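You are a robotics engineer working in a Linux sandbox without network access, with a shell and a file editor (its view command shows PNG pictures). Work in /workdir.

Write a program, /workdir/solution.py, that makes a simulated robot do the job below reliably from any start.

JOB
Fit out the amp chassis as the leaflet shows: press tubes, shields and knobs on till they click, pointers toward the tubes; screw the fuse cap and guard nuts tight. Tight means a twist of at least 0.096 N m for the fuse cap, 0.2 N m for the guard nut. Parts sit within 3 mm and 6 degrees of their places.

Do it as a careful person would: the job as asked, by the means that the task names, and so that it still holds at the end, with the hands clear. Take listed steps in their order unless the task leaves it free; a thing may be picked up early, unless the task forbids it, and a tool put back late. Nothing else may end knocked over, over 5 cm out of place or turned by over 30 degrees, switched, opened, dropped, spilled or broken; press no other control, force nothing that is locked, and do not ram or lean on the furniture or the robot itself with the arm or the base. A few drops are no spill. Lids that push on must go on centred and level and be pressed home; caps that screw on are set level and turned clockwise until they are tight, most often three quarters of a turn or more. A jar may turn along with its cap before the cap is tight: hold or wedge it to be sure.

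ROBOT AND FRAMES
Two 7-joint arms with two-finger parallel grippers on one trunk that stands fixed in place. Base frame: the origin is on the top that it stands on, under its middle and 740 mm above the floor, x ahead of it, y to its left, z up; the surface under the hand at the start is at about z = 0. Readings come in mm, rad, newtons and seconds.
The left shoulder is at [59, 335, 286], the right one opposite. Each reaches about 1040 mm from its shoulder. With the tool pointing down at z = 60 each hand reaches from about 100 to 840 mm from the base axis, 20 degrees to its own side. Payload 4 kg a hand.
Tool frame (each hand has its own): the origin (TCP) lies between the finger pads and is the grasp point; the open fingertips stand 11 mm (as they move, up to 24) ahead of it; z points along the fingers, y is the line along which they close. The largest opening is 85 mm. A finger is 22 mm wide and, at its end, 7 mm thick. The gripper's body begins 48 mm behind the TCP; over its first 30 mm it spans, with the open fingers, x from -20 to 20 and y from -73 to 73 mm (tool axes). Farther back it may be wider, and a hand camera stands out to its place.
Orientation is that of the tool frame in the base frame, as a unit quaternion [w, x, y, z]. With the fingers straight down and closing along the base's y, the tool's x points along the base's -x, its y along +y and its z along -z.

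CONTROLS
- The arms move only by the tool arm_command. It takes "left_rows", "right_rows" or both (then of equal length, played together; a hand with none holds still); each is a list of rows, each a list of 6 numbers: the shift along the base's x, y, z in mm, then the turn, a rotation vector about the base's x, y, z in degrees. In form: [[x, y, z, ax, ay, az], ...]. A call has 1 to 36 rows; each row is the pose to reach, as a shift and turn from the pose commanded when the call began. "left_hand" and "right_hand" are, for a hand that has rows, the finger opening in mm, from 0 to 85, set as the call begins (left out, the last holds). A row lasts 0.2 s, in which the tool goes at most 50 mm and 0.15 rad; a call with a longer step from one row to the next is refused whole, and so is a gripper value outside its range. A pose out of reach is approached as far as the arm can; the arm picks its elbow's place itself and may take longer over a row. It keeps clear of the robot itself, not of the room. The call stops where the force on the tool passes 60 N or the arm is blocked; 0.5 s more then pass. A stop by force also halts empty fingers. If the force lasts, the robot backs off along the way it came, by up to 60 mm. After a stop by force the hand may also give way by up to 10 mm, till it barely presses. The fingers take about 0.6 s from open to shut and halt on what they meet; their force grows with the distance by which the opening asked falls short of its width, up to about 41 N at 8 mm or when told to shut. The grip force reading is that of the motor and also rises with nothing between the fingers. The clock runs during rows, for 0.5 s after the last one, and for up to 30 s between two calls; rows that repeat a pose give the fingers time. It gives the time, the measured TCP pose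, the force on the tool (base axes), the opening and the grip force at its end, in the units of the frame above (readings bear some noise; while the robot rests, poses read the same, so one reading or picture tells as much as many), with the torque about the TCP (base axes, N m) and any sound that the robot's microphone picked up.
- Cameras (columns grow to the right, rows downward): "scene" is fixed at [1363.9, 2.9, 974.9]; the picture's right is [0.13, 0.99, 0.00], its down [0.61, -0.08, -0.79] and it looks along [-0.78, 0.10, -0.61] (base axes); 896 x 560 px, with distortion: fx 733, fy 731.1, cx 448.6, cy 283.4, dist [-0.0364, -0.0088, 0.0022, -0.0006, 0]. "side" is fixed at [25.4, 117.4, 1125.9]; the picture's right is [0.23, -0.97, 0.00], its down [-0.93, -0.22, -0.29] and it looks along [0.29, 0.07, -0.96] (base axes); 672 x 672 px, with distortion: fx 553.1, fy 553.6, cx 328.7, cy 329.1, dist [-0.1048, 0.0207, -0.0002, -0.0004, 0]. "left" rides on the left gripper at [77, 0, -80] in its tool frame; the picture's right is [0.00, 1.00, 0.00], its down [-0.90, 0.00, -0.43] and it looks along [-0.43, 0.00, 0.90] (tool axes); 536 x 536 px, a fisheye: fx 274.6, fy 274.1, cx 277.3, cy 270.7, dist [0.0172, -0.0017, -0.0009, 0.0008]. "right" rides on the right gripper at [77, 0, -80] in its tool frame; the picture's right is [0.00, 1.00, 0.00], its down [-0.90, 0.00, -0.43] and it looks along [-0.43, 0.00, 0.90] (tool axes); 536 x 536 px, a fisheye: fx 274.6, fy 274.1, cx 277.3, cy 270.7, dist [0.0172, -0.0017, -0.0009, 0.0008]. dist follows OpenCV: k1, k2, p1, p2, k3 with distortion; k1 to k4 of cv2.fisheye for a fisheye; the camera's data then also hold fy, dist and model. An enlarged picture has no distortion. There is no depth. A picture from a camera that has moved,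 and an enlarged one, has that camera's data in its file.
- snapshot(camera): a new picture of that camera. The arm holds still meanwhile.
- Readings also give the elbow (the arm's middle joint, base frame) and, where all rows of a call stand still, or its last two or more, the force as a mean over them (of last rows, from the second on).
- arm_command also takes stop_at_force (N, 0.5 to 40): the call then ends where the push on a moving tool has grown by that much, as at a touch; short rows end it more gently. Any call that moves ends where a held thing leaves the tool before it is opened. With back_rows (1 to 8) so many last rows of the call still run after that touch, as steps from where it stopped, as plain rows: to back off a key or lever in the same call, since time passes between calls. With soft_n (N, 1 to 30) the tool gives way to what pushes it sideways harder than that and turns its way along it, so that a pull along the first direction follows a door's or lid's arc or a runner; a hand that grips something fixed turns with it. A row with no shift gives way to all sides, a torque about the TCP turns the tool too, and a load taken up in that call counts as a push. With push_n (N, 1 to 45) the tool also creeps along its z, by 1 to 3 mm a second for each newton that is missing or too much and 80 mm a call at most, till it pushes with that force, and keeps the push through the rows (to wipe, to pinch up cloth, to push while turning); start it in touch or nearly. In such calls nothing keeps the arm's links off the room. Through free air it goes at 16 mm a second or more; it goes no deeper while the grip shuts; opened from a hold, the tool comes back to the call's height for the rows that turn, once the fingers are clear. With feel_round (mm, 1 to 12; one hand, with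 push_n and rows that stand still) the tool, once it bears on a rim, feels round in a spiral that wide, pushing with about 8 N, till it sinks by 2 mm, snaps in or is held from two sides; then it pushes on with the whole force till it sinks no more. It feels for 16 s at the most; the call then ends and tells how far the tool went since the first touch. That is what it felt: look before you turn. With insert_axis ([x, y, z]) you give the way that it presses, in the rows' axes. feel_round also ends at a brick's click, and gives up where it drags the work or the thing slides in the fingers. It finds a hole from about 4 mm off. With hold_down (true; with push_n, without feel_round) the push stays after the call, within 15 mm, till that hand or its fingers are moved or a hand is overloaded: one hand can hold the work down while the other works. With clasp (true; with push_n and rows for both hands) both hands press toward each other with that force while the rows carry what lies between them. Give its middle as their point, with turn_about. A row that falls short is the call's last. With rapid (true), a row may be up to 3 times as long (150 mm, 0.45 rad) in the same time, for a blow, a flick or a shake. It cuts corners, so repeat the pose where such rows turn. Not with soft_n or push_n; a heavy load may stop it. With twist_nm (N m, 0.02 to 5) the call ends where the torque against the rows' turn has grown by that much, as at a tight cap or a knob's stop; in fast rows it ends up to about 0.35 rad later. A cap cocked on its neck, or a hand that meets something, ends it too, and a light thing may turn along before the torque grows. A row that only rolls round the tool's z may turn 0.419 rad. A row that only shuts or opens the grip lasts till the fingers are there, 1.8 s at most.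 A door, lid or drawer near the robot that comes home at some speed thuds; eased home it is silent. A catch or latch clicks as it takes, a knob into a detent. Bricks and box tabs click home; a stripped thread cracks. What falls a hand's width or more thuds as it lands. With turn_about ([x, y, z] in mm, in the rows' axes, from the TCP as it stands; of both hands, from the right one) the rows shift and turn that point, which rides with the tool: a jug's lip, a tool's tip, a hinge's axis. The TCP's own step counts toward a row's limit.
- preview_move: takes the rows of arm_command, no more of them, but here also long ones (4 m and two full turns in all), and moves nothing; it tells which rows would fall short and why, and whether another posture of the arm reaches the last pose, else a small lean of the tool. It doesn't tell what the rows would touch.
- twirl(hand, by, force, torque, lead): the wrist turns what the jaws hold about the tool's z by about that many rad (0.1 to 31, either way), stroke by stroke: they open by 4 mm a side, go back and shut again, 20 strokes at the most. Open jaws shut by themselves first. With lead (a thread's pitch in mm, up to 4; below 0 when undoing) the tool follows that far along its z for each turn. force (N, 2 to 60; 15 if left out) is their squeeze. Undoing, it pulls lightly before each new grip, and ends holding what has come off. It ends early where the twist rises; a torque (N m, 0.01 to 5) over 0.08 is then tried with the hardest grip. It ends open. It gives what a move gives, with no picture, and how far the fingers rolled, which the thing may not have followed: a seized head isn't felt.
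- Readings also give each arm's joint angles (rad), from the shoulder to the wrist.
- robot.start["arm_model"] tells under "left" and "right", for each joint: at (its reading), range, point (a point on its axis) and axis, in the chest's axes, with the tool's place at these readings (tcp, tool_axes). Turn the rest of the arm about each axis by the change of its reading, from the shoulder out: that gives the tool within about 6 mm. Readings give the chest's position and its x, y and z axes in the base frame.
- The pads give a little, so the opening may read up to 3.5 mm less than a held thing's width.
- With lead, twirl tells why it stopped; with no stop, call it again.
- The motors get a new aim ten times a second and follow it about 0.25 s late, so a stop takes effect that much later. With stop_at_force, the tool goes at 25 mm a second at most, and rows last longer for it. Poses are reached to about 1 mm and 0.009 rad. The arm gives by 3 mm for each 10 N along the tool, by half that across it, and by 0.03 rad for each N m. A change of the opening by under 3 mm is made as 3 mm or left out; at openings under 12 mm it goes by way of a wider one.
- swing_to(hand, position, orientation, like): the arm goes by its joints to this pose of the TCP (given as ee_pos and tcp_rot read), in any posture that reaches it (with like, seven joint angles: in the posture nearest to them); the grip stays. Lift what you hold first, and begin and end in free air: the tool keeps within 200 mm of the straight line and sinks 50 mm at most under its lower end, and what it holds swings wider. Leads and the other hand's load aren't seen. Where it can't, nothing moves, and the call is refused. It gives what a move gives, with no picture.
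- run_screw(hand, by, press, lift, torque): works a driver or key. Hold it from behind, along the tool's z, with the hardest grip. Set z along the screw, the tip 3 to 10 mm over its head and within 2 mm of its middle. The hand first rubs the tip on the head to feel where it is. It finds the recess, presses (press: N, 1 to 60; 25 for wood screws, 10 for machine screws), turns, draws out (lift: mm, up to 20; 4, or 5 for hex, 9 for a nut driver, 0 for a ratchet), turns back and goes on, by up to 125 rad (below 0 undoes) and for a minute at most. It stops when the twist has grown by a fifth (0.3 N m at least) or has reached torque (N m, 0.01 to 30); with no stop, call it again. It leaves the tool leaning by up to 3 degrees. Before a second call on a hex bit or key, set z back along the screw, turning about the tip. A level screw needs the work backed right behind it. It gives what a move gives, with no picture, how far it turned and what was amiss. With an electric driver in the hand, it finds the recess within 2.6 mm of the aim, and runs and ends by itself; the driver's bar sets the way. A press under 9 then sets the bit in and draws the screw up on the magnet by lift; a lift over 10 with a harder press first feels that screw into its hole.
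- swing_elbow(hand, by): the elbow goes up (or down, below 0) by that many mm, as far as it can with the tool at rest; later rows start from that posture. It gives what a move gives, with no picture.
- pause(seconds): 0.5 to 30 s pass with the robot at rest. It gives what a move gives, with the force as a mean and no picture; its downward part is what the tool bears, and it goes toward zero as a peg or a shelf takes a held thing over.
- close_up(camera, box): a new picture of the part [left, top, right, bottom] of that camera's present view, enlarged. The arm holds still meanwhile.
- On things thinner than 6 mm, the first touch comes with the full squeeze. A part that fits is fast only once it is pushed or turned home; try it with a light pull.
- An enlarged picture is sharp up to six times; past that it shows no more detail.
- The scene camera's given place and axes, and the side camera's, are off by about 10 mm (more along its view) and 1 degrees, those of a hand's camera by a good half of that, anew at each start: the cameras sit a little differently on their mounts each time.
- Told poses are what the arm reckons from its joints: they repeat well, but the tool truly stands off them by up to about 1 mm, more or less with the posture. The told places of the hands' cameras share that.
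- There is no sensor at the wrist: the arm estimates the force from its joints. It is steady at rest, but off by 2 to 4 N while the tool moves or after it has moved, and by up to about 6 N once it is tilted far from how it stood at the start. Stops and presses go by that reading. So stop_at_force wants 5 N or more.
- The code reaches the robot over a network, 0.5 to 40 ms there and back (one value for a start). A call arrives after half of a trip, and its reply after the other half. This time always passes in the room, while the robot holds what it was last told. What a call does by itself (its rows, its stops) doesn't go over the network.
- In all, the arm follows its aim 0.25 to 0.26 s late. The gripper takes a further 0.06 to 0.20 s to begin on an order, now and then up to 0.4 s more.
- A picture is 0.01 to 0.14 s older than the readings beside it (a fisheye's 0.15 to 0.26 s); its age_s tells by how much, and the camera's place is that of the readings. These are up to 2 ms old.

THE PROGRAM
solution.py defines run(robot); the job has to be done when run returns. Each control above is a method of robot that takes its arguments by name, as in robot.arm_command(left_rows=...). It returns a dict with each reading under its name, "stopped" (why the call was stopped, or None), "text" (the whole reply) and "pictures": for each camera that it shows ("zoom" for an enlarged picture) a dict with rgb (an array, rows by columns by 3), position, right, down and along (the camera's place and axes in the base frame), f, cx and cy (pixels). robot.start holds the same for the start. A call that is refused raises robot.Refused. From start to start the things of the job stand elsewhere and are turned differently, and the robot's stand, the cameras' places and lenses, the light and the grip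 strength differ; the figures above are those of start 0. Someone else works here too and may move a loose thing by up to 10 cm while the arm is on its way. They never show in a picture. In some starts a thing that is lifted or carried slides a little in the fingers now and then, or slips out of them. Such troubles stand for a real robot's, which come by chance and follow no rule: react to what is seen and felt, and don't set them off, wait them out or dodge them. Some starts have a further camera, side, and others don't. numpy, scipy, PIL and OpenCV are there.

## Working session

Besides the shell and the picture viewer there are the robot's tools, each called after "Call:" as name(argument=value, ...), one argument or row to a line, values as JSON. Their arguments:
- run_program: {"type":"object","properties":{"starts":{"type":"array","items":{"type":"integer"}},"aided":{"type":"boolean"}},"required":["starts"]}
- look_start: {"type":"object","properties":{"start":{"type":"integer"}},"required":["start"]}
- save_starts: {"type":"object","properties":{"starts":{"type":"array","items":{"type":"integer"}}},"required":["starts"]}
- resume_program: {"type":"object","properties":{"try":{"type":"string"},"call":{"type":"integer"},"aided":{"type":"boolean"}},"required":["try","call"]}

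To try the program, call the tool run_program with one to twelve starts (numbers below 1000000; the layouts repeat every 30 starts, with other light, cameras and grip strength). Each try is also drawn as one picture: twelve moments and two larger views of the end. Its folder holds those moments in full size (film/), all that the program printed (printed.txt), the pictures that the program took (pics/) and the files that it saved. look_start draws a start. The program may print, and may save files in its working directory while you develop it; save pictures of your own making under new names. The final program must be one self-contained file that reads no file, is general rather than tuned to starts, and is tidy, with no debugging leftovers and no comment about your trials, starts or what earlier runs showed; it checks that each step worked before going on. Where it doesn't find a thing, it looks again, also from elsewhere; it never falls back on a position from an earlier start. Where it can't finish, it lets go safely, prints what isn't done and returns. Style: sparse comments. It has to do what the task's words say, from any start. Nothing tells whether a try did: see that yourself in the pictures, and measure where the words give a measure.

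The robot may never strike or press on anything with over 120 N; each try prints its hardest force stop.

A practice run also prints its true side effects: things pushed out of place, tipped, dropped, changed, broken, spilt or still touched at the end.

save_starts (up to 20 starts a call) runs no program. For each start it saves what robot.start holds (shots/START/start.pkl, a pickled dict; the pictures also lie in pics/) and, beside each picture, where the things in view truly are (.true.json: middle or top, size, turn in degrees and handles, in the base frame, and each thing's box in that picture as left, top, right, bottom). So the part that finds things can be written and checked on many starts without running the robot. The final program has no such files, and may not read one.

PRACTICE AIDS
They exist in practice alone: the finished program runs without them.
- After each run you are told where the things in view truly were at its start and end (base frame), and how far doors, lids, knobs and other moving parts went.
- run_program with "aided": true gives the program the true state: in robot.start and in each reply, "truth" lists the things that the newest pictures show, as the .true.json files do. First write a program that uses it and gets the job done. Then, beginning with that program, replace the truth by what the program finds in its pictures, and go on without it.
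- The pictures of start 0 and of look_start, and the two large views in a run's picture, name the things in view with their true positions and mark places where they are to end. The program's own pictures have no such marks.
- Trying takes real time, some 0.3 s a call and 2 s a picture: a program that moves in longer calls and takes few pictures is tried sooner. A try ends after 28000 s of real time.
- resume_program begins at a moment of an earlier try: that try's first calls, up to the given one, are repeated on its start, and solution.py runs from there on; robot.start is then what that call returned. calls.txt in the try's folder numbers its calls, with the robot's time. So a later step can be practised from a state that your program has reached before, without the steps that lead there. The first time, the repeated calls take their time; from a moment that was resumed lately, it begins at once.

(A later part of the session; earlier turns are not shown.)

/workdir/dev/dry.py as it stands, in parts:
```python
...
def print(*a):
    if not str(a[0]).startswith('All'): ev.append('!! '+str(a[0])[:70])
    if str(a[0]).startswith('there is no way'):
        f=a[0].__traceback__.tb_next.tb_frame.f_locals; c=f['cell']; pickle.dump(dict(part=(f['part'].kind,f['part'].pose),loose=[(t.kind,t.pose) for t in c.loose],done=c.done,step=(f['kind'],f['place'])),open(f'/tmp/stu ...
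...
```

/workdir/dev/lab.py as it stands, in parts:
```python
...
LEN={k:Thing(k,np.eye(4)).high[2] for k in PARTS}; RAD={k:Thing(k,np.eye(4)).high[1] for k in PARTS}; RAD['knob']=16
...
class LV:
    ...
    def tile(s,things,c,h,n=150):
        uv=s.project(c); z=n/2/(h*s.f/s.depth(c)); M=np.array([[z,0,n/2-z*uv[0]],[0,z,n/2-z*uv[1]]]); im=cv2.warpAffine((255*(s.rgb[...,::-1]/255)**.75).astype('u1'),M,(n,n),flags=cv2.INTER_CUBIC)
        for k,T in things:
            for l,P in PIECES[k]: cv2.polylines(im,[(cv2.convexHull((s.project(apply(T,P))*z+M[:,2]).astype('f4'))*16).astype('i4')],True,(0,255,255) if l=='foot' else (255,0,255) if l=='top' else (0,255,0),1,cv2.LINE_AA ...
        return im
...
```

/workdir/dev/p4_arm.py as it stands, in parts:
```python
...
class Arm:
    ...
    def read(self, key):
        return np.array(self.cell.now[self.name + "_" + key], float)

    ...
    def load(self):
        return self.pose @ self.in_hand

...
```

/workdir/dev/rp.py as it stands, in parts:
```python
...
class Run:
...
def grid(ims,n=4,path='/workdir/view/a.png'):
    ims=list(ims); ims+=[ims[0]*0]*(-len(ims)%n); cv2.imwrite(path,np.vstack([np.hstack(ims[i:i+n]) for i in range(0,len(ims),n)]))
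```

```bash
cd /workdir/dev; cat train.py; cat nn.py
```

```text
# usage: train.py out steps lr init|- procs quant data...
import sys; sys.path.insert(0,'/workdir/dev')
from nn import *
import pickle,time,multiprocessing as mp
cv2.setNumThreads(1)
WD=float(os.environ.get('WD',.03)); S=160; G=S//4; NC=19; TAU=2.
LAYERS='power foot rectifier preamp shield top nut cap fuse knob guard flange deck socket felt block bin leaflet core'.split(); LI={l:i for i,l in enumerate(LAYERS)}
CW=np.array([2,2,2,2.5,2,2,2.5,2.5,3,2.5,1.4,1.4,.5,2,.6,.8,.4,.5,2],'f4'); KN=[9,1,5,18]; FINE=np.array([l in 'foot top nut cap fuse knob socket core'.split() for l in LAYERS])*.8+.2
SPR=[s for f in sorted(glob.glob('/workdir/sprites*.pkl')) for s in pickle.load(open(f,'rb'))]; SMALL=[s for s in SPR if s['kind'] in('knob','guard nut','fuse cap','fuse')]; LARGE=[s for s in SPR if s['kind'] not in('knob','guard nut','fuse cap','fuse')]; PS=float(os.environ.get('PS',.65))
cx=np.arange(G)*4+1.5; CELL=np.stack([*np.meshgrid(cx,cx),np.ones((G,G))],0).reshape(3,-1).astype('f4')
NOISE=np.random.default_rng(0).normal(size=(S+200,S+200,3)).astype('f4')
def sdf(h,A):
    p=h@A[:,:2].T+A[:,2]
    if (p.max(0)<-16).any() or (p.min(0)>S+16).any(): return None
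    e=np.roll(p,-1,0)-p; n=e[:,::-1]*(1,-1)/(np.hypot(*e.T)[:,None]+1e-9); d=(n*p).sum(1); s=np.sign((d-n@p.mean(0)).sum())
    return ((s*np.column_stack([n,-d])).astype('f4')@CELL).max(0)
def crop(it,img,rng,aug=True):
    sp=it['spots']; u,v,mm,_,small=sp[rng.choice(len(sp),p=sp[:,3]/sp[:,3].sum())]
    if rng.random()<.17: u,v=rng.uniform(40,496,2); mm=sp[-1,2]; small=1
    fine=small and mm<.8 and rng.random()<.55; s=(.47 if fine else .85)*np.exp(np.clip(rng.normal()*.16,-.4,.4)); z=np.clip(mm/s,.2,1.75); s=mm/z
    a=rng.uniform(0,2*np.pi); R=z*np.array([[np.cos(a),-np.sin(a)],[np.sin(a),np.cos(a)]])*[1,rng.choice([1,1,-1])]
    A=np.column_stack([R,S/2+rng.uniform(-38,38,2)-R@(u,v)])
    if z<.7:
        k=min(z*1.25,1); n=int(round(536*k)); k=n/536; img=cv2.resize(img,(n,n),interpolation=cv2.INTER_AREA); B=np.column_stack([R/k,A[:,2]+R@np.full(2,.5/k-.5)])
    else: B=A
    x=cv2.warpAffine(img,B,(S,S),flags=cv2.INTER_LINEAR,borderMode=cv2.BORDER_REPLICATE).astype('f4')/255
    sd=np.full((NC,G*G),99,'f4'); ok=np.ones((NC,G*G),'f4')
    for c,h in it['polys']:
        d=sdf(h,A)
        if d is not None: np.minimum(sd[c],d,out=sd[c])
    uv=cv2.invertAffineTransform(A)@CELL; ins=((uv>-1)&(uv<536)).all(0); free=uv[1]<it['hand'][np.clip(uv[0],0,535).astype(int)]; hold=np.zeros(G*G,bool)
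    for _ in range(rng.integers(1,4) if aug and rng.random()<PS else 0):
        pool=SMALL if fine or rng.random()<.45 else LARGE; o=pool[rng.integers(len(pool))]; k=o['mm']/s*np.exp(rng.normal()*.05); a=rng.uniform(0,2*np.pi); Q=k*np.array([[np.cos(a),-np.sin(a)],[np.sin(a),np.cos(a)]])*[1,rng.choice([1,1,-1])]
        near=np.minimum(sd[:10].min(0),sd[10]+10); room=rng.uniform(.5,1.1)*(15 if pool is SMALL else 30)/s
        cells=np.nonzero((near>room)&free&ins&(abs(CELL[:2]-S/2).max(0)<S/2-12))[0]
        if not len(cells): continue
        Q=np.column_stack([Q,CELL[:2,rng.choice(cells)]+rng.uniform(-2,2,2)-Q@o['mid']]); im=cv2.imdecode(o['png'],-1).astype('f4')/255; im[...,:3]*=2*im[...,:3]
        im=cv2.warpAffine(cv2.GaussianBlur(im,(0,0),rng.uniform(.3,.75)/k),Q,(S,S)); g=np.float32(rng.uniform(1.45,2.2)); al=im[...,3]
        sh=cv2.GaussianBlur(cv2.warpAffine(al,np.float32([[1,0,rng.normal()*2.5/s],[0,1,rng.normal()*2.5/s]]),(S,S)),(0,0),rng.uniform(1.2,3.5)/s)*np.float32(rng.uniform(0,.85))
        if rng.random()<.3: sh=np.maximum(sh,cv2.GaussianBlur(cv2.warpAffine(al,np.float32([[1,0,rng.normal()*10/s],[0,1,rng.normal()*10/s]]),(S,S)),(0,0),1)*np.float32(rng.uniform(.1,.5)))
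        x=cv2.pow(cv2.pow(x,float(g))*((1-al)*(1-sh))[...,None]+im[...,:3]*np.float32(np.exp(rng.normal()*.3-.05)),float(1/g))
        for l,h in o['polys']:
            d=sdf(h,Q)
            if d is not None: np.minimum(sd[LI[l]],d,out=sd[LI[l]])
    if aug:
        if rng.random()<.3: x=cv2.GaussianBlur(x,(0,0),rng.uniform(.4,1.1))
        elif rng.random()<.15: x=x+(x-cv2.GaussianBlur(x,(0,0),1.))*rng.uniform(.3,1)
        sat=np.exp(rng.normal()*.14); M=(np.eye(3)*sat+(1-sat)/3+rng.normal(size=(3,3))*.015)*np.exp(rng.normal()*.28+rng.normal(size=(3,1))*.07)
        x=cv2.transform(x,M.astype('f4'))
        if rng.random()<.3: x*=cv2.resize(np.exp(rng.normal(size=(4,4))*.25).astype('f4'),(S,S),interpolation=cv2.INTER_CUBIC)[...,None]
        if rng.random()<.5: i,j=rng.integers(200,size=2); x+=NOISE[i:i+S,j:j+S]*np.float32(rng.uniform(0,.02))
        if rng.random()<.12:
            q=cv2.boxPoints(((*rng.uniform(20,S-20,2),),(rng.uniform(10,32),rng.uniform(40,200)),rng.uniform(0,180))); cv2.fillConvexPoly(x,q.astype('i4'),(rng.uniform(.02,.14)*vec3).tolist())
    x=cv2.pow(np.clip(x,0,1),.5*np.exp(rng.normal()*.1*aug))*np.float32(4)-np.float32(2)
    for c,h in it['ign']:
        d=sdf(h,A)
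        if d is None: continue
        if c==-1: hold|=d<0
        elif c==-2: ok[KN]*=(d>0)|(sd[:10].min(0)<8)
        else: ok[c]*=d>5
    ok*=ins; ok*=free|(sd>10)|(hold&(np.arange(NC)[:,None]<(12 if it.get('held') else 0))|hold&(np.arange(NC)[:,None]==18))
    w=ok*(.2+np.exp(-(np.minimum(abs(sd),30)/7)**2))*(CW*FINE if fine else CW).astype('f4')[:,None]
    if not ins.all(): x*=cv2.resize(cv2.dilate(ins.reshape(G,G).astype('u1'),None),(S,S),interpolation=cv2.INTER_NEAREST)[...,None]
    return x,(1/(1+np.exp(np.clip(sd/TAU,-20,20)))).T.reshape(G,G,NC),w.T.reshape(G,G,NC)
vec3=np.array([1,.9,.8])
_W={}
def pick(D,rng):
    if id(D) not in _W: _W[id(D)]=np.cumsum([it['spots'][:,3].sum()**.8 for it in D])
    w=_W[id(D)]; return np.searchsorted(w,rng.random()*w[-1])
def batch(D,rng,n,aug=True):
    out=[]
    for _ in range(n//2):
        Dk=D[rng.integers(len(D))]; it=Dk[pick(Dk,rng)]; img=cv2.imdecode(it['jpg'],1); out+=[crop(it,img,rng,aug) for _ in range(2)]
    return [np.ascontiguousarray(np.array(a,'f4')) for a in zip(*out)]
def ns(g):
    t=g.shape[0]>g.shape[1]; X=(g.T if t else g)/(np.linalg.norm(g)+1e-12)
    for _ in range(5): A=X@X.T; X=3.4445*X+(-4.775*A+2.0315*A@A)@X
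    return X.T if t else X
def quant(w,q):
    step=np.float32(w.std()/q*(.25 if w.size<3000 else 1)); return np.clip(np.round(w/step),-127,127),step
def loss(y,t,w):
    p=1/(1+np.exp(-np.clip(y,-25,25))); e=np.float32(1e-6); return p,(w*(t*np.log((t+e)/(p+e))+(1-t)*np.log((1-t+e)/(1-p+e)))).sum((0,1,2))/len(y)
def rot(g,Q): return (Q[0].T@(Q[1].T@(g@Q[2])).reshape(len(g),-1)).reshape(g.shape)
def worker(k,P,D,steps,lr,out,q):
    rng=np.random.default_rng(int(time.time())+k*7919); m=[0*p for p in P]; v=[0*p for p in P]; acc=0; na=0; t0=time.time(); gm=None; ST={}; B1=.95
    for it in range(steps):
        Q=[p if not q or p.ndim==1 else np.multiply(*quant(p,q)) for p in P]; gs=None
        for _ in range(2):
            x,t,w=batch(D,rng,4); tape=[]; y=forward(Q,x,tape)
            if it%10==0: p,l=loss(y,t,w); acc=acc+l; na+=1
            else: p=1/(1+np.exp(-np.clip(y,-25,25)))
            g=backward(Q,tape,(p-t)*w); gs=g if gs is None else [a+b for a,b in zip(gs,g)]
        gn=np.sqrt(sum(float((g*g).sum()) for g in gs)); gm=gn if gm is None else .98*gm+.02*min(gn,2*gm); c=np.float32(min(1,1.3*gm/gn)/gm)
        f=np.float32(lr*min(1,(it+1)/100,(1-it/steps)/.6+.005))
        b2=np.float32(.995)
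        for i,p in enumerate(P):
            g=sym(i,gs[i])*c
            if p.ndim==1:
                m[i]=B1*m[i]+(1-B1)*g; v[i]=b2*v[i]+(1-b2)*g*g; p-=2*f*m[i]/(np.sqrt(v[i]/(1-b2**(it+1)))+1e-9); continue
            n=p.shape[1]; cols=np.array([j for j in range(n) if j<8 or n<20 or j%4==0]); g=np.ascontiguousarray(g[:,cols]).reshape(PLAN[i//2][1]**2,-1,len(cols)); o=ST.setdefault(i,dict(C=[0,0,0],m=0*g,v=0*g))
            if 'Q' in o:
                r=rot(g,o['Q']); o['m']=np.float32(B1)*o['m']+np.float32(1-B1)*r; o['v']=b2*o['v']+(1-b2)*r*r
                u=rot(o['m']/(np.sqrt(o['v']/(1-b2**it))+np.float32(1e-5*np.sqrt(o['v'].max())+1e-12)),[q.T for q in o['Q']]).reshape(-1,len(cols))
                if 't' not in o: o['t']=TIES[i].reshape(p.shape)[:,cols].ravel(); o['n']=np.bincount(o['t'])
                u=(np.bincount(o['t'],u.ravel())/o['n']).astype('f4')[TIES[i]].reshape(p.shape)
                p-=f*(u*np.float32(3 if i==len(P)-2 else min(1,(250/len(p))**.5))+np.float32(WD)*p)
            for a in range(3): M=np.moveaxis(g,a,0).reshape(g.shape[a],-1); o['C'][a]=b2*o['C'][a]+M@M.T
            if 'Q' not in o or (it<60 and it%5==0) or (it+i)%30==0:
                Q2=[np.ascontiguousarray(np.linalg.eigh(M.astype('f8'))[1],'f4') for M in o['C']]
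                if 'Q' in o: T=[a.T@b for a,b in zip(o['Q'],Q2)]; o['m']=rot(o['m'],T); o['v']=rot(o['v'],[t*t for t in T])
                o['Q']=Q2
        if k==0 and (it%500==499 or it==steps-1):
            print(it,round(time.time()-t0),round(acc.sum()/na,1),(acc/na).round(1).tolist().__repr__() if 0 else ' '.join(f'{a:.1f}' for a in acc/na),flush=True); acc=0; na=0; pickle.dump([p.copy() for p in P],open(out,'wb'))
if __name__=='__main__':
    out,steps,lr,ini,procs,q=sys.argv[1:7]; cache={f:pickle.load(open(f,'rb')) for f in set(sys.argv[7:])}; D=[cache[f] for f in sys.argv[7:]]
    P0=init() if ini=='-' else pickle.load(open(ini,'rb')); P=[]
    for p in P0: a=np.frombuffer(mp.RawArray('f',p.size),'f4').reshape(p.shape); a[:]=p; P.append(a)
    ps=[mp.get_context('fork').Process(target=worker,args=(k,P,D,int(steps),float(lr),out,float(q))) for k in range(int(procs))]
    [p.start() for p in ps]; [p.join() for p in ps]; pickle.dump([p.copy() for p in P],open(out,'wb'))
import os; os.environ['OPENBLAS_NUM_THREADS']='1'
import numpy as np,glob,ctypes,cv2
_L=ctypes.CDLL(glob.glob(os.path.dirname(np.__file__)+'/../numpy.libs/*openblas*')[0]); _f=_L.scipy_cblas_sgemm64_; _I=ctypes.c_int64; _P=ctypes.c_void_p
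_f.argtypes=[ctypes.c_int]*3+[_I,_I,_I,ctypes.c_float,_P,_I,_P,_I,ctypes.c_float,_P,_I]
try: _c=ctypes.CDLL('libc.so.6'); _c.mallopt(-1,1<<29); _c.mallopt(-3,1<<28)
except Exception: pass
def padded(x):
    N,H,W,C=x.shape; b=np.zeros((N*(H+2)*(W+2)+2*W+16,C),'f4'); b[:N*(H+2)*(W+2)].reshape(N,H+2,W+2,C)[:,1:-1,1:-1]=x; return b
def conv_p(b,shape,w):
    N,H,W,C=shape; K=w.shape[1]; W2=W+2; M=N*(H+2)*W2; y=np.empty((M+3,K),'f4'); xp,wp,yp=b.ctypes.data,w.ctypes.data,y.ctypes.data; ch=9000
    for s in range(0,M,ch):
        m=(min(ch,M-s)+2)//3
        for k in range(3):
            for j in range(3): _f(101,111,111,m,K,3*C,1,xp+(s+k*W2+j)*C*4,3*C,wp+k*3*C*K*4,K,1 if k else 0,yp+(s+j)*K*4,3*K)
    return y[:M].reshape(N,H+2,W2,K)[:,:H,:W]
def conv_dw(b,shape,gb,K):
    N,H,W,C=shape; W2=W+2; M=N*(H+2)*W2; dw=np.zeros((9*C,K),'f4'); xp,gp,dp=b.ctypes.data,gb.ctypes.data+(W2+1)*K*4,dw.ctypes.data; ch=max(3*int(990000/(3*C*K)),900) if C*K<1100 else 3000
    for s in range(0,M,ch):
        m=(min(ch,M-s)+2)//3
        for k in range(3):
            for j in range(3): _f(101,112,111,3*C,K,m,1,xp+(s+k*W2+j)*C*4,3*C,gp+(s+j)*K*4,3*K,1,dp+k*3*C*K*4,K)
    return dw
def fold(x): N,H,W,C=x.shape; return np.ascontiguousarray(x.reshape(N,H//2,2,W//2,2*C).transpose(0,1,3,2,4)).reshape(N,H//2,W//2,4*C)
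def unfold(x): N,H,W,C=x.shape; return np.ascontiguousarray(x.reshape(N,H,W,2,C//2).transpose(0,1,3,2,4)).reshape(N,2*H,2*W,C//4)
_U={}
def U(n):
    if n not in _U: _U[n]=cv2.resize(np.eye(n,dtype='f4'),(n,2*n),interpolation=cv2.INTER_LINEAR)
    return _U[n]
def up(x,back=False):
    N,H,W,C=x.shape; A,B=(U(H//2).T,U(W//2).T) if back else (U(H),U(W))
    x=(A@x.reshape(N,H,W*C)).reshape(-1,W,C); return (B@x).reshape(N,len(A),len(B),C)
# plan: d = fold + layer, r = residual 3x3, u = 1x1 + upsample + add skip, c = plain layer, o = output
PLAN=[('d',3,24),('r',3,24),('d',1,40),('r',3,40),('d',1,64),('r',3,64),('d',1,80),('r',3,80),('r',3,80),('r',3,80),('u',1,64),('r',3,64),('r',3,64),('u',1,40),('r',3,40),('r',3,40),('c',1,72),('o',1,19)]
def cycle(n): k=np.arange(n); return np.where((k<8)|(n<20),k,k//4*4+(k+1)%4)
def ties(op,k,c,n):
    p=cycle(c)
    if op=='d': p=np.rot90(np.arange(4*c).reshape(2,2,c))[...,p].ravel()
    idx=best=np.arange(k*k*len(p)*n).reshape(k,k,len(p),n); b=bb=np.arange(n)
    for _ in range(3): idx=np.rot90(idx)[:,:,p][...,cycle(n)]; best=np.minimum(best,idx); b=b[cycle(n)]; bb=np.minimum(bb,b)
    return [np.unique(x.ravel(),return_inverse=True)[1] for x in(best,bb)]
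TIES=[t for (op,k,n),c in zip(PLAN,[3]+[p[2] for p in PLAN]) for t in ties(op,k,c,n)]; CNT=[np.bincount(t) for t in TIES]
def base(i,g): return (np.bincount(TIES[i],g.ravel())/CNT[i]).astype('f4')
def sym(i,g): return base(i,g)[TIES[i]].reshape(g.shape)
def init(seed=0):
    rng=np.random.default_rng(seed); c=3; P=[]
    for op,k,n in PLAN:
        fan=c*k*k*(4 if op=='d' else 1); w=rng.normal(size=len(CNT[len(P)]))[TIES[len(P)]].reshape(fan,n)
        P+=[(w*np.sqrt(2/fan)*{'r':.35,'u':.7,'o':.1}.get(op,1)).astype('f4'),np.full(n,-4. if op=='o' else 0,'f4')]; c=n
    return P
def forward(P,x,tape=None):
    skips=[]
    for i,(op,k,n) in enumerate(PLAN):
        w,b=P[2*i],P[2*i+1]
        if op=='d': skips.append(x); x=fold(x)
        if k==3: inp=padded(x); y=conv_p(inp,x.shape,w); y=y+x if op=='r' else np.ascontiguousarray(y)
        else: inp=x; y=(x.reshape(-1,x.shape[-1])@w).reshape(*x.shape[:3],n)
        y2=y.reshape(-1,y.shape[2]*n); y2+=np.tile(b,y.shape[2])
        if op=='u': y=up(y); y+=skips.pop()
        if op not in 'ou': np.maximum(y,0,out=y)
        if tape is not None: tape.append((inp,x.shape,y))
        x=y
    return x
def backward(P,tape,g):
    G=[None]*len(P); skips=[]
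    for i in range(len(PLAN)-1,-1,-1):
        op,k,n=PLAN[i]; inp,shape,y=tape.pop(); w=P[2*i]
        if op not in 'ou': g*=y>0
        if op=='u': skips.append(g); g=up(g,True)
        g2=g.reshape(-1,n); G[2*i+1]=np.ones(len(g2),'f4')@g2
        if k==3:
            gb=padded(g); G[2*i]=conv_dw(inp,shape,gb,n)
            if i==0: break
            dx=conv_p(gb,g.shape,np.ascontiguousarray(w.reshape(9,-1,n)[::-1].transpose(0,2,1)).reshape(9*n,-1)); g=dx+g if op=='r' else np.ascontiguousarray(dx)
        else: G[2*i]=inp.reshape(-1,shape[-1]).T@g2; g=(g2@w.T).reshape(shape)
        if op=='d':
            g=unfold(g)
            if skips: g+=skips.pop()
    return G
if __name__=='__main__':
    import time
    P=init(); print(sum(p.size for p in P),sum(len(c) for c in CNT)); x=np.random.randn(1,64,64,3).astype('f4'); print(abs(np.rot90(forward(P,x),1,(1,2))-forward(P,np.rot90(x,1,(1,2)).copy())).max()); x=np.random.randn(2,32,48,3).astype('f4'); t=[]; y=forward(P,x,t); r=np.random.randn(*y.shape).astype('f4'); G=backward(P,t,r.copy())
    for i in range(0,len(P),3):
        d=G[i]/np.linalg.norm(G[i])*1e-2; f=lambda s:float(np.sum(forward([p+s*d if j==i else p for j,p in enumerate(P)],x).astype('f8')*r)); print(round((f(1)-f(-1))/2/np.sum(d*G[i]),3),end=' ')
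    x=np.random.randn(4,176,176,3).astype('f4')
    for k in range(3): t0=time.time(); t=[]; y=forward(P,x,t); t1=time.time(); backward(P,t,y.copy()); print(t1-t0,time.time()-t1)
```

```bash
cd /workdir/dev; cat patch.py; cat x2.py; sleep 100; cat /tmp/lab.out
```

```text
import os,pickle,time,builtins,traceback,sys
np.set_printoptions(precision=1,suppress=True,linewidth=200)
_NAME={'power tube':'power tube','rectifier tube':'rectifier','preamp tube':'preamp tube','tube shield':'shield','guard nut':'guard nut','fuse cap':'fuse cap','fuse':'fuse','pointer knob':'knob','tube guard':'guard'}
class D: cell=None; shots=[]; n=0; truth=[]; f=None; extra=True; cpu=0; last=None
def log(*a):
    if D.f is None: D.f=open('log.txt','w'); os.makedirs('im',exist_ok=True)
    builtins.print(f"{D.n} {D.cell.now['t']:.0f}" if D.cell else '',*a,file=D.f,flush=True)
def print(*a):
    log('!!',*a)
    if str(a[0]).startswith(('Not','All')): builtins.print(*a,D.cell.now['t'])
def versus(kind,T):
    c=apply(T,(3*(kind=='knob'),0,Thing(kind,T).high[2]/2)); L=[t for t in D.truth if _NAME.get(t['name'])==kind]; own=f'{c} t{angle(T[:3,2],UP):.1f}'
    if not L: return own
    t=min(L,key=lambda t:norm(c-t['centre'])); d=c-t['centre']
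    if kind=='knob' and norm(d)>20: return own
    return own+f" err{d} dt{angle(T[:3,2],UP)-t['tilt']:.1f}"+(f" dyaw{(yaw_of(T)-t['yaw'])%180-90:.1f}" if kind in('knob','guard') else '')
_call=Cell.call
def call(s,name,**k):
    D.cell=s; cpu=time.process_time()-D.cpu
    try: r=_call(s,name,**k)
    except Trouble as e: log('REFUSED',name,e,np.array(k.get('like',0))); raise
    D.n+=1; D.truth=r.get('truth',D.truth); D.last=r; h=k.get('hand') or ('left' if 'left_rows' in k else 'right' if 'right_rows' in k else None)
    if h:
        arm=s.arms[HANDS.index(h)]; who=[f.name for f in traceback.extract_stack()[-14:-1] if f.name not in('call','through','line','swing','reach','travel','w','<genexpr>')][-2:]
        note=[l[:150] for l in r['text'].split('\n') if l.startswith(('heard','stopped','fingers','felt','feel','note','since'))]
        if who[-1:]==['roll'] or who[:1]==['screw']: note.append(str([(t['centre'][2],t['yaw']) for t in D.truth if t['name'] in('guard nut','fuse cap') and norm(np.array(t['centre'])-arm.pose[:3,3])<40]))
        log('  ',name[:5],h[0],*who,arm.pose[:3,3],'d',arm.pose[:3,3]-(np.array(k['position'])+arm.bias if 'position' in k else arm.aim[:3,3]+k[h+'_rows'][-1][:3]),'F',arm.read('force'),f"Mz{arm.read('ft_torque')[2]:.2f} w{arm.width}",*note,'| '+versus(arm.held.kind,arm.load) if arm.held else '',f'cpu{cpu:.0f}' if cpu>3 else '')
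        if k.get('feel_round') or name=='twirl': log('TEXT',[l for l in r['text'].split('\n') if not l.startswith(('left_','right_','t:','chest'))])
    D.cpu=time.process_time()
    return r
Cell.call=call
def keep(z,**k):
    c=D.cell; cv2.imwrite(f'im/{len(D.shots)}.jpg',z['rgb'][...,::-1],[cv2.IMWRITE_JPEG_QUALITY,96,cv2.IMWRITE_JPEG_SAMPLING_FACTOR,cv2.IMWRITE_JPEG_SAMPLING_FACTOR_444])
    D.shots.append(dict(k,f=z['f'],c=vec(z['cx'],z['cy'])-.5,call=D.n,t=c.now['t'],truth=D.truth,loose=[(p.kind,p.pose,getattr(p,'sureness',0)) for p in c.loose],done=list(c.done),held=[(a.held.kind,a.load,a.name) for a in c.arms if a.held],arms=[(a.pose,a.width,a.q) for a in c.arms]))
    if len(D.shots)%10==0: dump()
def dump():
    c=D.cell; pickle.dump(dict(shots=D.shots,fixed={k:t.pose for k,t in c.fixed.items()},mount={a.name:a.mount for a in c.arms},shift={a.name:a.shift for a in c.arms}),open('shots.pkl','wb'))
_picture=Arm.picture
def picture(s,target,half=135):
    v=_picture(s,target,half); tag=[f.name for f in traceback.extract_stack()[-6:-1] if f.name not in('look','w','picture')][-1]
    keep(D.last['pictures']['zoom'],hand=s.name,tool=shifted(v.tool,-s.shift),w=s.width,tag=tag,target=np.array(target)); log('   pic',len(D.shots)-1,tag)
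    return v
Arm.picture=picture
def scene(target,tag,half=70):
    S=D.cell.robot.start['pictures']['scene']; R=np.column_stack([S['right'],S['down'],S['along']]); X=(target+20*UP-S['position'])@R; u,v=(X[:2]/X[2]*S['f']+(S['cx'],S['cy'])).astype(int).tolist()
    z=D.cell.call('close_up',camera='scene',box=[u-half,v-half,u+half,v+half])['pictures']['zoom']
    keep(z,hand='scene',tool=frame(z['position'],Rotation.from_matrix(np.column_stack([z['right'],z['down'],z['along']])).as_matrix()),w=85,tag=tag,target=np.array(target))
def wrapped(owner,name,before=None,after=None):
    f=owner[name] if isinstance(owner,dict) else getattr(owner,name)
    def w(*a,**k):
        if before: before(*a,**k)
        r=f(*a,**k)
        if after: after(r,*a,**k)
        return r
    owner.__setitem__(name,w) if isinstance(owner,dict) else setattr(owner,name,w)
G=globals()
wrapped(G,'install',lambda c,k,p:log('== install',k,p))
wrapped(G,'relocate',lambda c,p,*g:log('== relocate',p.kind),lambda r,*a:log('== relocated',r))
wrapped(G,'best_push',None,lambda r,a,p,*t:log('== push',p.kind,r and (r[0].name,r[2][:3,3],r[3],r[4])))
wrapped(G,'pick',lambda c,p:log(f'== pick {p.arm.name} slant{p.grasp.hold.slant} w{p.grasp.hold.width} open{p.grasp.opening} tilt{tilt(p.grasp.tool):.0f} cost{p.cost:.1f} hold',p.grasp.hold.pose[:3,3]))
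wrapped(G,'screw',lambda c,p,*h:log('== screw',p.kind))
wrapped(G,'press_on_top',lambda c,p,h:log('== top',p.kind))
wrapped(Cell,'closer',None,lambda r,c,p:log('== closer',p.kind,p.middle,'->',r and f'{versus(r.kind,r.pose)} s{r.sureness:.2f}'))
wrapped(Cell,'survey',None,lambda r,c:log('== survey',c.chassis.pose[:2,3],yaw_of(c.chassis.pose),[a.shift for a in c.arms],*[f'\n     {p.kind} {versus(p.kind,p.pose)} s{p.sureness:.2f}' for p in c.loose]))
wrapped(G,'bring',None,lambda r,a,g:D.extra and a.picture(a.load[:3,3],150))
_let_go=let_go
def let_go(arm,opening=None):
    part=arm.held; _let_go(arm,opening)
    if part and D.extra: arm.picture(part.middle,150)
wrapped(Cell,'check_seat',lambda c,h:log('== check',c.chassis.pose[:2,3]),lambda r,c,h:log('== checked',c.chassis.pose[:2,3]))
_carry=carry_out
def carry_out(c,step): return c.now['t']<4200 and _carry(c,step)
PATIENCE=1000
_run=run
def run(robot):
    try: _run(robot)
    except Exception: log(traceback.format_exc()); builtins.print(traceback.format_exc()[-600:])
    finally:
        if D.cell: dump()
        for t in D.truth: log('END',t['name'],t['centre'],t['tilt'],t['yaw'])
D.extra=False
def tr(kind): return [t for t in D.truth if _NAME.get(t['name'])==kind]
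def knob_state(cell,home,tag):
    V=cell.arm_near(home.middle).look([home.middle]*3,200); V=[v.suited('knob') for v in V]
    P=[fit(Thing('knob',home.pose@flat_frame(0,0,y)),V,vec(1,1,4,.01,.01,1),reaches=(6,5,4,3,3)) for y in range(0,360,30)]; p=max(P,key=lambda p:p.sureness); off=inv(home.pose)@p.pose
    log('X',tag,'yaw',round(yaw_of(off),1),'z',round(off[2,3],1),f's{p.sureness:.2f}',[(t['centre'],t['yaw']) for t in tr('knob')]); return p
def knob_test(cell,place,offset,pull):
    seat,home=SEATS['knob'],cell.seated('knob',place); c=np.array(tr('knob')[0]['centre'])
    goal=Goal(home.pose@flat_frame(0,0,offset)@symmetries('knob'),seat.over-seat.home,seat.slant)
    for part in [p for p in cell.likely('knob') if norm(p.middle-c)>15 and p.middle[2]<40]:
        if (part:=cell.closer(part)) and (plan:=best_plan(cell.arms,part,cell.grasps(part),goal,cell.besides(part))): break
    else: return log('X no plan')
    pick(cell,plan); insert(cell,plan.arm,'knob',goal); plan.arm.press(28); log('X pressed',offset,cell.clicked,plan.arm.load[2,3]); let_go(plan.arm)
    if not cell.clicked:
        try: press_on_top(cell,part,home)
        except Trouble: pass
        log('X top',offset,cell.clicked)
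    p=knob_state(cell,home,f'after {offset}'); y=yaw_of(inv(home.pose)@p.pose); part.pose=p.pose
    arm,tool=come_over(cell,part,Goal(home.pose@flat_frame(0,0,y)@spins(180),30),13.5,11.2); arm.line(tool,step=3,stop_at_force=8); arm.grip(0); o=[]
    G=Goal(home.pose[None]); cell.clicked=False
    for k in range(1,5):
        by=np.clip(y,-60,60)*k/4; arm.line(G.rolled(tool,by)); o.append(f"{by:.0f}:{arm.read('ft_torque')[2]:.2f} w{arm.width}")
        if abs(arm.read('ft_torque')[2])>.5: break
    log('X turned',o,cell.clicked)
    if pull:
        o=[]
        for k in range(8): arm.line(lifted(arm.aim,2),step=1); o.append(f"{arm.pose[2,3]-tool[2,3]:.1f}:{arm.read('force')[2]:.0f} w{arm.width}")
        log('X pulled',o); arm.line(lifted(arm.aim,-14),step=2,stop_at_force=8)
    let_go(arm,24); knob_state(cell,home,'end')
def blind(cell,kind,k):
    t=tr(kind)[k]; c=np.array(t['centre'],float); cell.loose=[p for p in cell.loose if norm(p.middle-c)>14 and getattr(p,'tag',None)!=(kind,k)]; th=cell.things; w=30 if kind=='fuse' and t['tilt']<20 else 50
    T=np.array([frame(c+UP*(tip(20)+dz),turn(UP,y)@DOWN) for dz in (-7,-4,-1.5,2,6) for y in range(0,360,15)]); gap=np.minimum(hand_gap(T,w,th),hand_gap(T,15,th)+.5)
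    arm=cell.arm_near(c)
    for arm,i in itertools.product((arm,arm.other),np.argsort(np.arange(len(T))//24+cell.rng.random(len(T)))):
        if gap[i]>1.5 and (q:=arm.posture([backed(T[i],60),T[i]],th+arm.other.aside)[0]) is not None: break
    else: raise Trouble('no blind grasp')
    cell.make_way(arm); arm.grip(w); arm.travel(q); arm.picture(c,80); arm.line(T[i],step=4,stop_at_force=8); arm.grip(0); got=arm.width>2.5; arm.line(backed(arm.aim,60),step=12)
    if not got: raise Trouble('blind miss')
    return arm
def drop(cell,arm,zone):
    rng,th=cell.rng,cell.things
    for n in range(600):
        R=turn(UP,rng.uniform(0,360))@turn(np.r_[rng.normal(size=2),0],rng.uniform(35-n/20,72))@DOWN; T=frame(zone+np.r_[rng.uniform(-45,45,2),rng.uniform(25,60)]-R[:,2]*18,R)
        if hand_gap(T[None],50,th)[0]>7 and (q:=arm.posture([T],th+arm.other.aside)[0]) is not None and np.abs(q-arm.q).max()<1.4+n/100: break
    else: raise Trouble('no drop')
    arm.travel(q); arm.through([arm.aim]*6,50)
def note(cell,kind,k):
    t=tr(kind)[k]; p=Thing(kind,frame(np.array(t['centre'])-UP*8),[post(0,20,16)]); p.tag=kind,k; p.sureness=1; cell.loose.append(p); log('X lies',kind,t['centre'],t['tilt'],t['yaw']); return np.array(t['centre'],float)
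def run(robot):
    cell=Cell(robot); cell.rng=rng=np.random.default_rng(int(abs(cell.arms[0].lens['f'])*1000))
    try:
        cell.survey(); offs=[(9,180),(20,-90),(45,-14)][rng.integers(3)]
        for place,offset,pull in zip(SHAFTS[::2],offs,(0,1)):
            try: recover(cell); knob_test(cell,place,offset,pull)
            except Trouble as e: print(e)
        try: recover(cell)
        except Trouble as e: print(e)
        series=[('knob',0),('guard nut',0),('knob',0),('fuse cap',0),('guard nut',1),('knob',0),('fuse',0)]; bad=collections.Counter()
        for n in range(60):
            if cell.now['t']>2500: break
            if n%7==0:
                ch=cell.chassis; probe=Thing('knob',frame(ch.middle+np.r_[rng.uniform(-150,150),rng.uniform(-420,200),0])); S=free_spots(probe.middle,35,cell.arms,cell.things)
                zone=apply(ch.pose,(-55,rng.uniform(-10,120),DECK)) if n==14 else S[rng.integers(3)]
            kind,k=series[n%7]
            if bad[kind,k]>1: continue
            try:
                arm=blind(cell,kind,k); drop(cell,arm,zone)
            except Trouble as e: print(e); bad[kind,k]+=1
            try:
                c=note(cell,kind,k); arm=cell.arm_near(c)
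                if c[2]>-20: V=arm.look([c]*2,200); arm.look([c],rng.choice([170,200,300]),V)
            except Trouble as e: print(e)
    except Exception: log(traceback.format_exc())
    dump()
017_start3 142 off [ 0.5 -0.6 -0.2] [0.5 0.3 0.8] Counter({'exact': 23, 'ref': 9, 'search': 3, 'none': 2})
015_start1 113 off [ 0.2  1.  -0.2] [0.3 0.3 0.9] Counter({'exact': 25, 'ref': 9, 'search': 2, 'none': 1})
015_start2 39 off [0.5 0.9 0.2] [0.8 0.7 0.8] Counter({'ref': 9, 'exact': 6})
015_start4 43 off [1.  0.  0.1] [0.4 0.5 0.8] Counter({'exact': 8, 'ref': 7})
017_start4 189 off [0.9 0.2 0.2] [0.5 0.4 0.7] Counter({'exact': 43, 'ref': 7, 'search': 2})
015_start5 39 off [1.4 0.8 0.5] [0.7 0.7 1.5] Counter({'exact': 9, 'ref': 6})
Traceback (most recent call last):
  File "/workdir/dev/lab.py", line 113, in <module>
    for a in sys.argv[1:]: label(a)
                           ~~~~~^^^
  File "/workdir/dev/lab.py", line 75, in label
    R=Run(name); S0,F,block=setting(R); V=[LV(R,i) for i in range(len(R.shots))]; out=[]; CH=R.fixed['chassis']
  File "<string>", line 12, in __init__
FileNotFoundError: [Errno 2] No such file or directory: '/workdir/runs/016_start4/shots.pkl'
017_start5 694 off [1.7 1.3 0.2] [0.8 0.7 1.1] Counter({'exact': 41, 'ref': 6, 'search': 4})
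018_start7 194 off [-0.8 -0.   0. ] [0.4 0.5 0.8] Counter({'exact': 41, 'ref': 5, 'none': 2, 'search': 2})
017_start6 628 off [ 0.2 -1.1  0.2] [0.6 0.5 1.2] Counter({'exact': 34, 'search': 13, 'ref': 9, 'none': 3})
018_start9 501 off [-0.1 -0.5 -0.2] [0.5 0.7 0.7] Counter({'exact': 23, 'ref': 7})
019_start1 51 off [ 0.4  0.9 -0. ] [0.5 0.4 0.9] Counter({'exact': 11, 'ref': 8})
017_start7 522 off [-0.5  0.3 -0.2] [0.4 0.4 0.8] Counter({'exact': 23, 'ref': 5, 'search': 1, 'none': 1})
019_start7 51 off [-0.6  0.3  0.3] [0.5 0.4 0.8] Counter({'exact': 14, 'ref': 5})
019_start9 51 off [-0.1 -0.3  0.1] [0.3 0.4 0.8] Counter({'exact': 12, 'ref': 7})
017_start8 184 off [ 1.  -0.5 -0.1] [0.4 0.7 1.1] Counter({'exact': 28, 'ref': 11, 'search': 8, 'none': 2})
020_start200 120 off [ 0.7 -0.  -0.5] [0.6 0.4 0.9] Counter({'exact': 13, 'search': 8, 'ref': 7})
017_start9 478 off [ 0.2 -0.3 -0.5] [0.5 0.5 1. ] Counter({'exact': 22, 'ref': 7})
020_start202 108 off [-1.2 -0.2  0.2] [0.4 0.5 1.3] Counter({'exact': 11, 'ref': 8, 'search': 2, 'none': 1})
018_start1 195 off [0.2 0.7 0.1] [0.4 0.5 0.8] Counter({'exact': 38, 'ref': 9, 'search': 7, 'none': 3})
020_start204 176 off [-0.5 -1.3 -0.3] [0.5 0.4 1. ] Counter({'exact': 22, 'search': 10, 'ref': 8})
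020_start205 133 off [0.9 0.5 0.2] [0.3 0.4 0.9] Counter({'exact': 16, 'ref': 7, 'search': 6})
020_start207 141 off [ 0.9  0.4 -0.4] [0.7 0.6 0.7] Counter({'exact': 16, 'ref': 10, 'search': 8})
020_start208 213 off [ 0.2 -0.3 -0.1] [0.6 0.7 1.1] Counter({'exact': 35, 'search': 10, 'ref': 6})
020_start210 149 off [ 0.2 -0.2  0.3] [0.7 0.3 0.9] Counter({'exact': 17, 'search': 9, 'ref': 8})
020_start213 73 off [ 1.1 -1.3 -0.5] [0.7 0.7 1.2] Counter({'exact': 9, 'ref': 8, 'search': 2})
020_start215 149 off [-1.   0.5 -0.1] [0.6 0.5 0.8] Counter({'exact': 19, 'search': 9, 'ref': 7})
020_start218 65 off [-0.7 -0.2  0.5] [0.7 0.9 1.4] Counter({'ref': 9, 'exact': 7, 'search': 1})
```

```bash
cd /workdir/dev; python3 lab.py 017_start1 017_start10 017_start2; cat > /tmp/v1.py <<'E'
exec(open('/workdir/dev/lab.py').read().split("if __name__")[0])
import sys
tiles=[]; n=0
for d in sorted(glob.glob('/workdir/runs/*/labels.pkl')):
    name=d.split('/')[3]; R=Run(name); L=pickle.load(open(d,'rb'))
    for a,t in enumerate(L):
        if t['how']=='search' and t['kind'] in sys.argv[1].split(','):
            row=[LV(R,i).tile([(t['kind'],t['pose'])],t['c'],LEN[t['kind']]/2+16,120) for i in (t['views']*2)[:3]]
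            im=np.hstack(row); cv2.putText(im,f"{name[1:3]}_{name.split('start')[1]}:{a} t{t['tilt']:.0f} s{t['s']:.2f}",(2,11),0,.42,(255,255,255),1); tiles.append(im)
print(len(tiles)); k=int(sys.argv[2]); grid(tiles[k*36:k*36+36],4)
E
python3 /tmp/v1.py knob 0
```

```text
017_start1 156 off [0.1 0.9 0.1] [0.4 0.5 0.7] Counter({'exact': 38, 'ref': 9, 'search': 4, 'none': 2})
017_start10 453 off [-0.3  0.   0.5] [0.7 0.7 0.8] Counter({'exact': 20, 'ref': 8, 'none': 1, 'search': 1})
017_start2 195 off [0.5 1.1 0.1] [0.7 0.8 1.3] Counter({'exact': 30, 'ref': 9, 'none': 3, 'search': 2})
26
```

View /workdir/view/a.png

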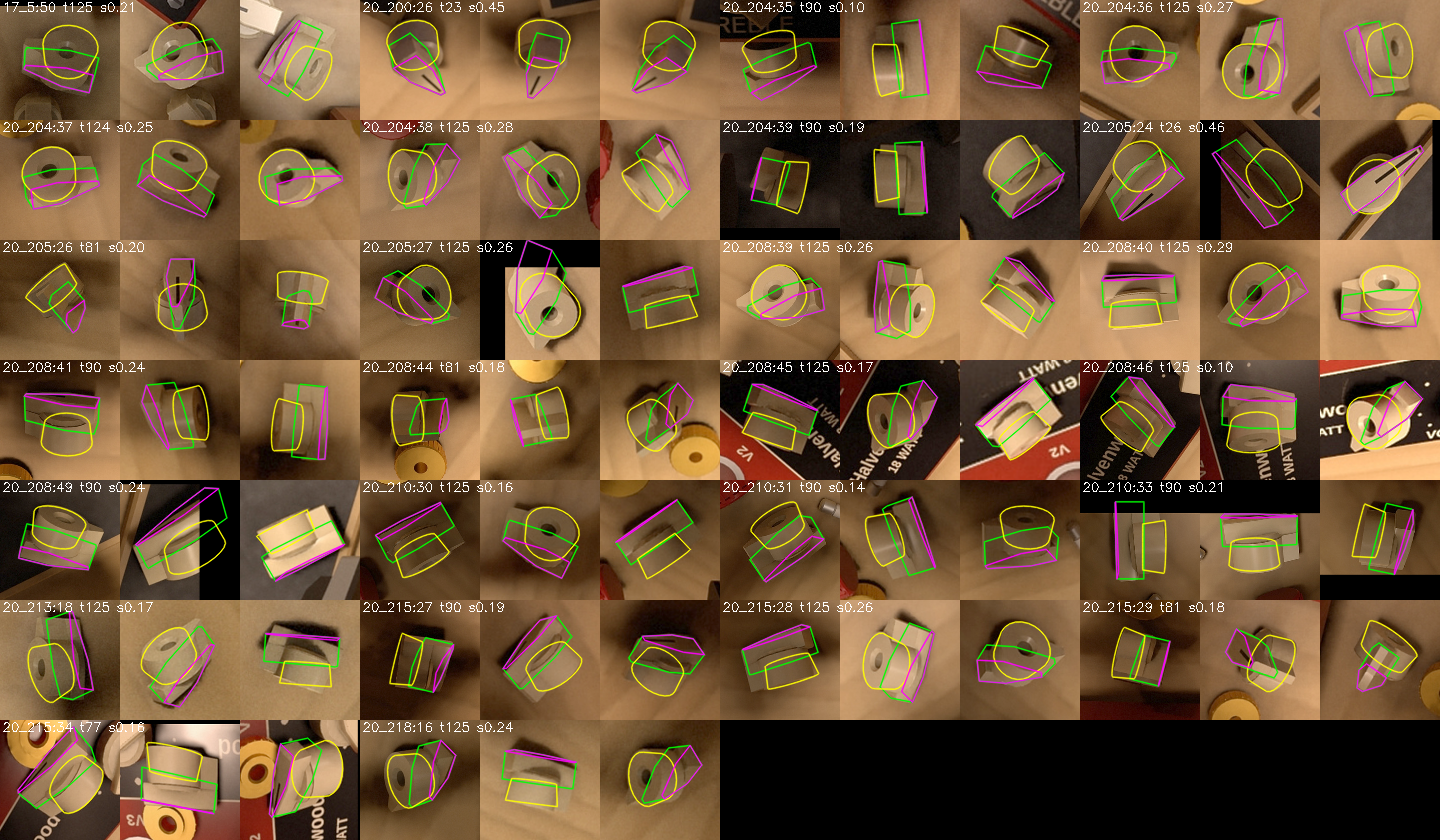

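```bash
cd /workdir/dev; sed -e 's/+16,120) for i in (t\[.views.\]\*2)\[:3\]/+13,190) for i in (t["views"]*2)[:4]/' -e 's/k\*36:k\*36+36\],4/k*14:k*14+14],2/' /tmp/v1.py > /tmp/v2.py; python3 /tmp/v2.py knob 0
```

```text
26
```

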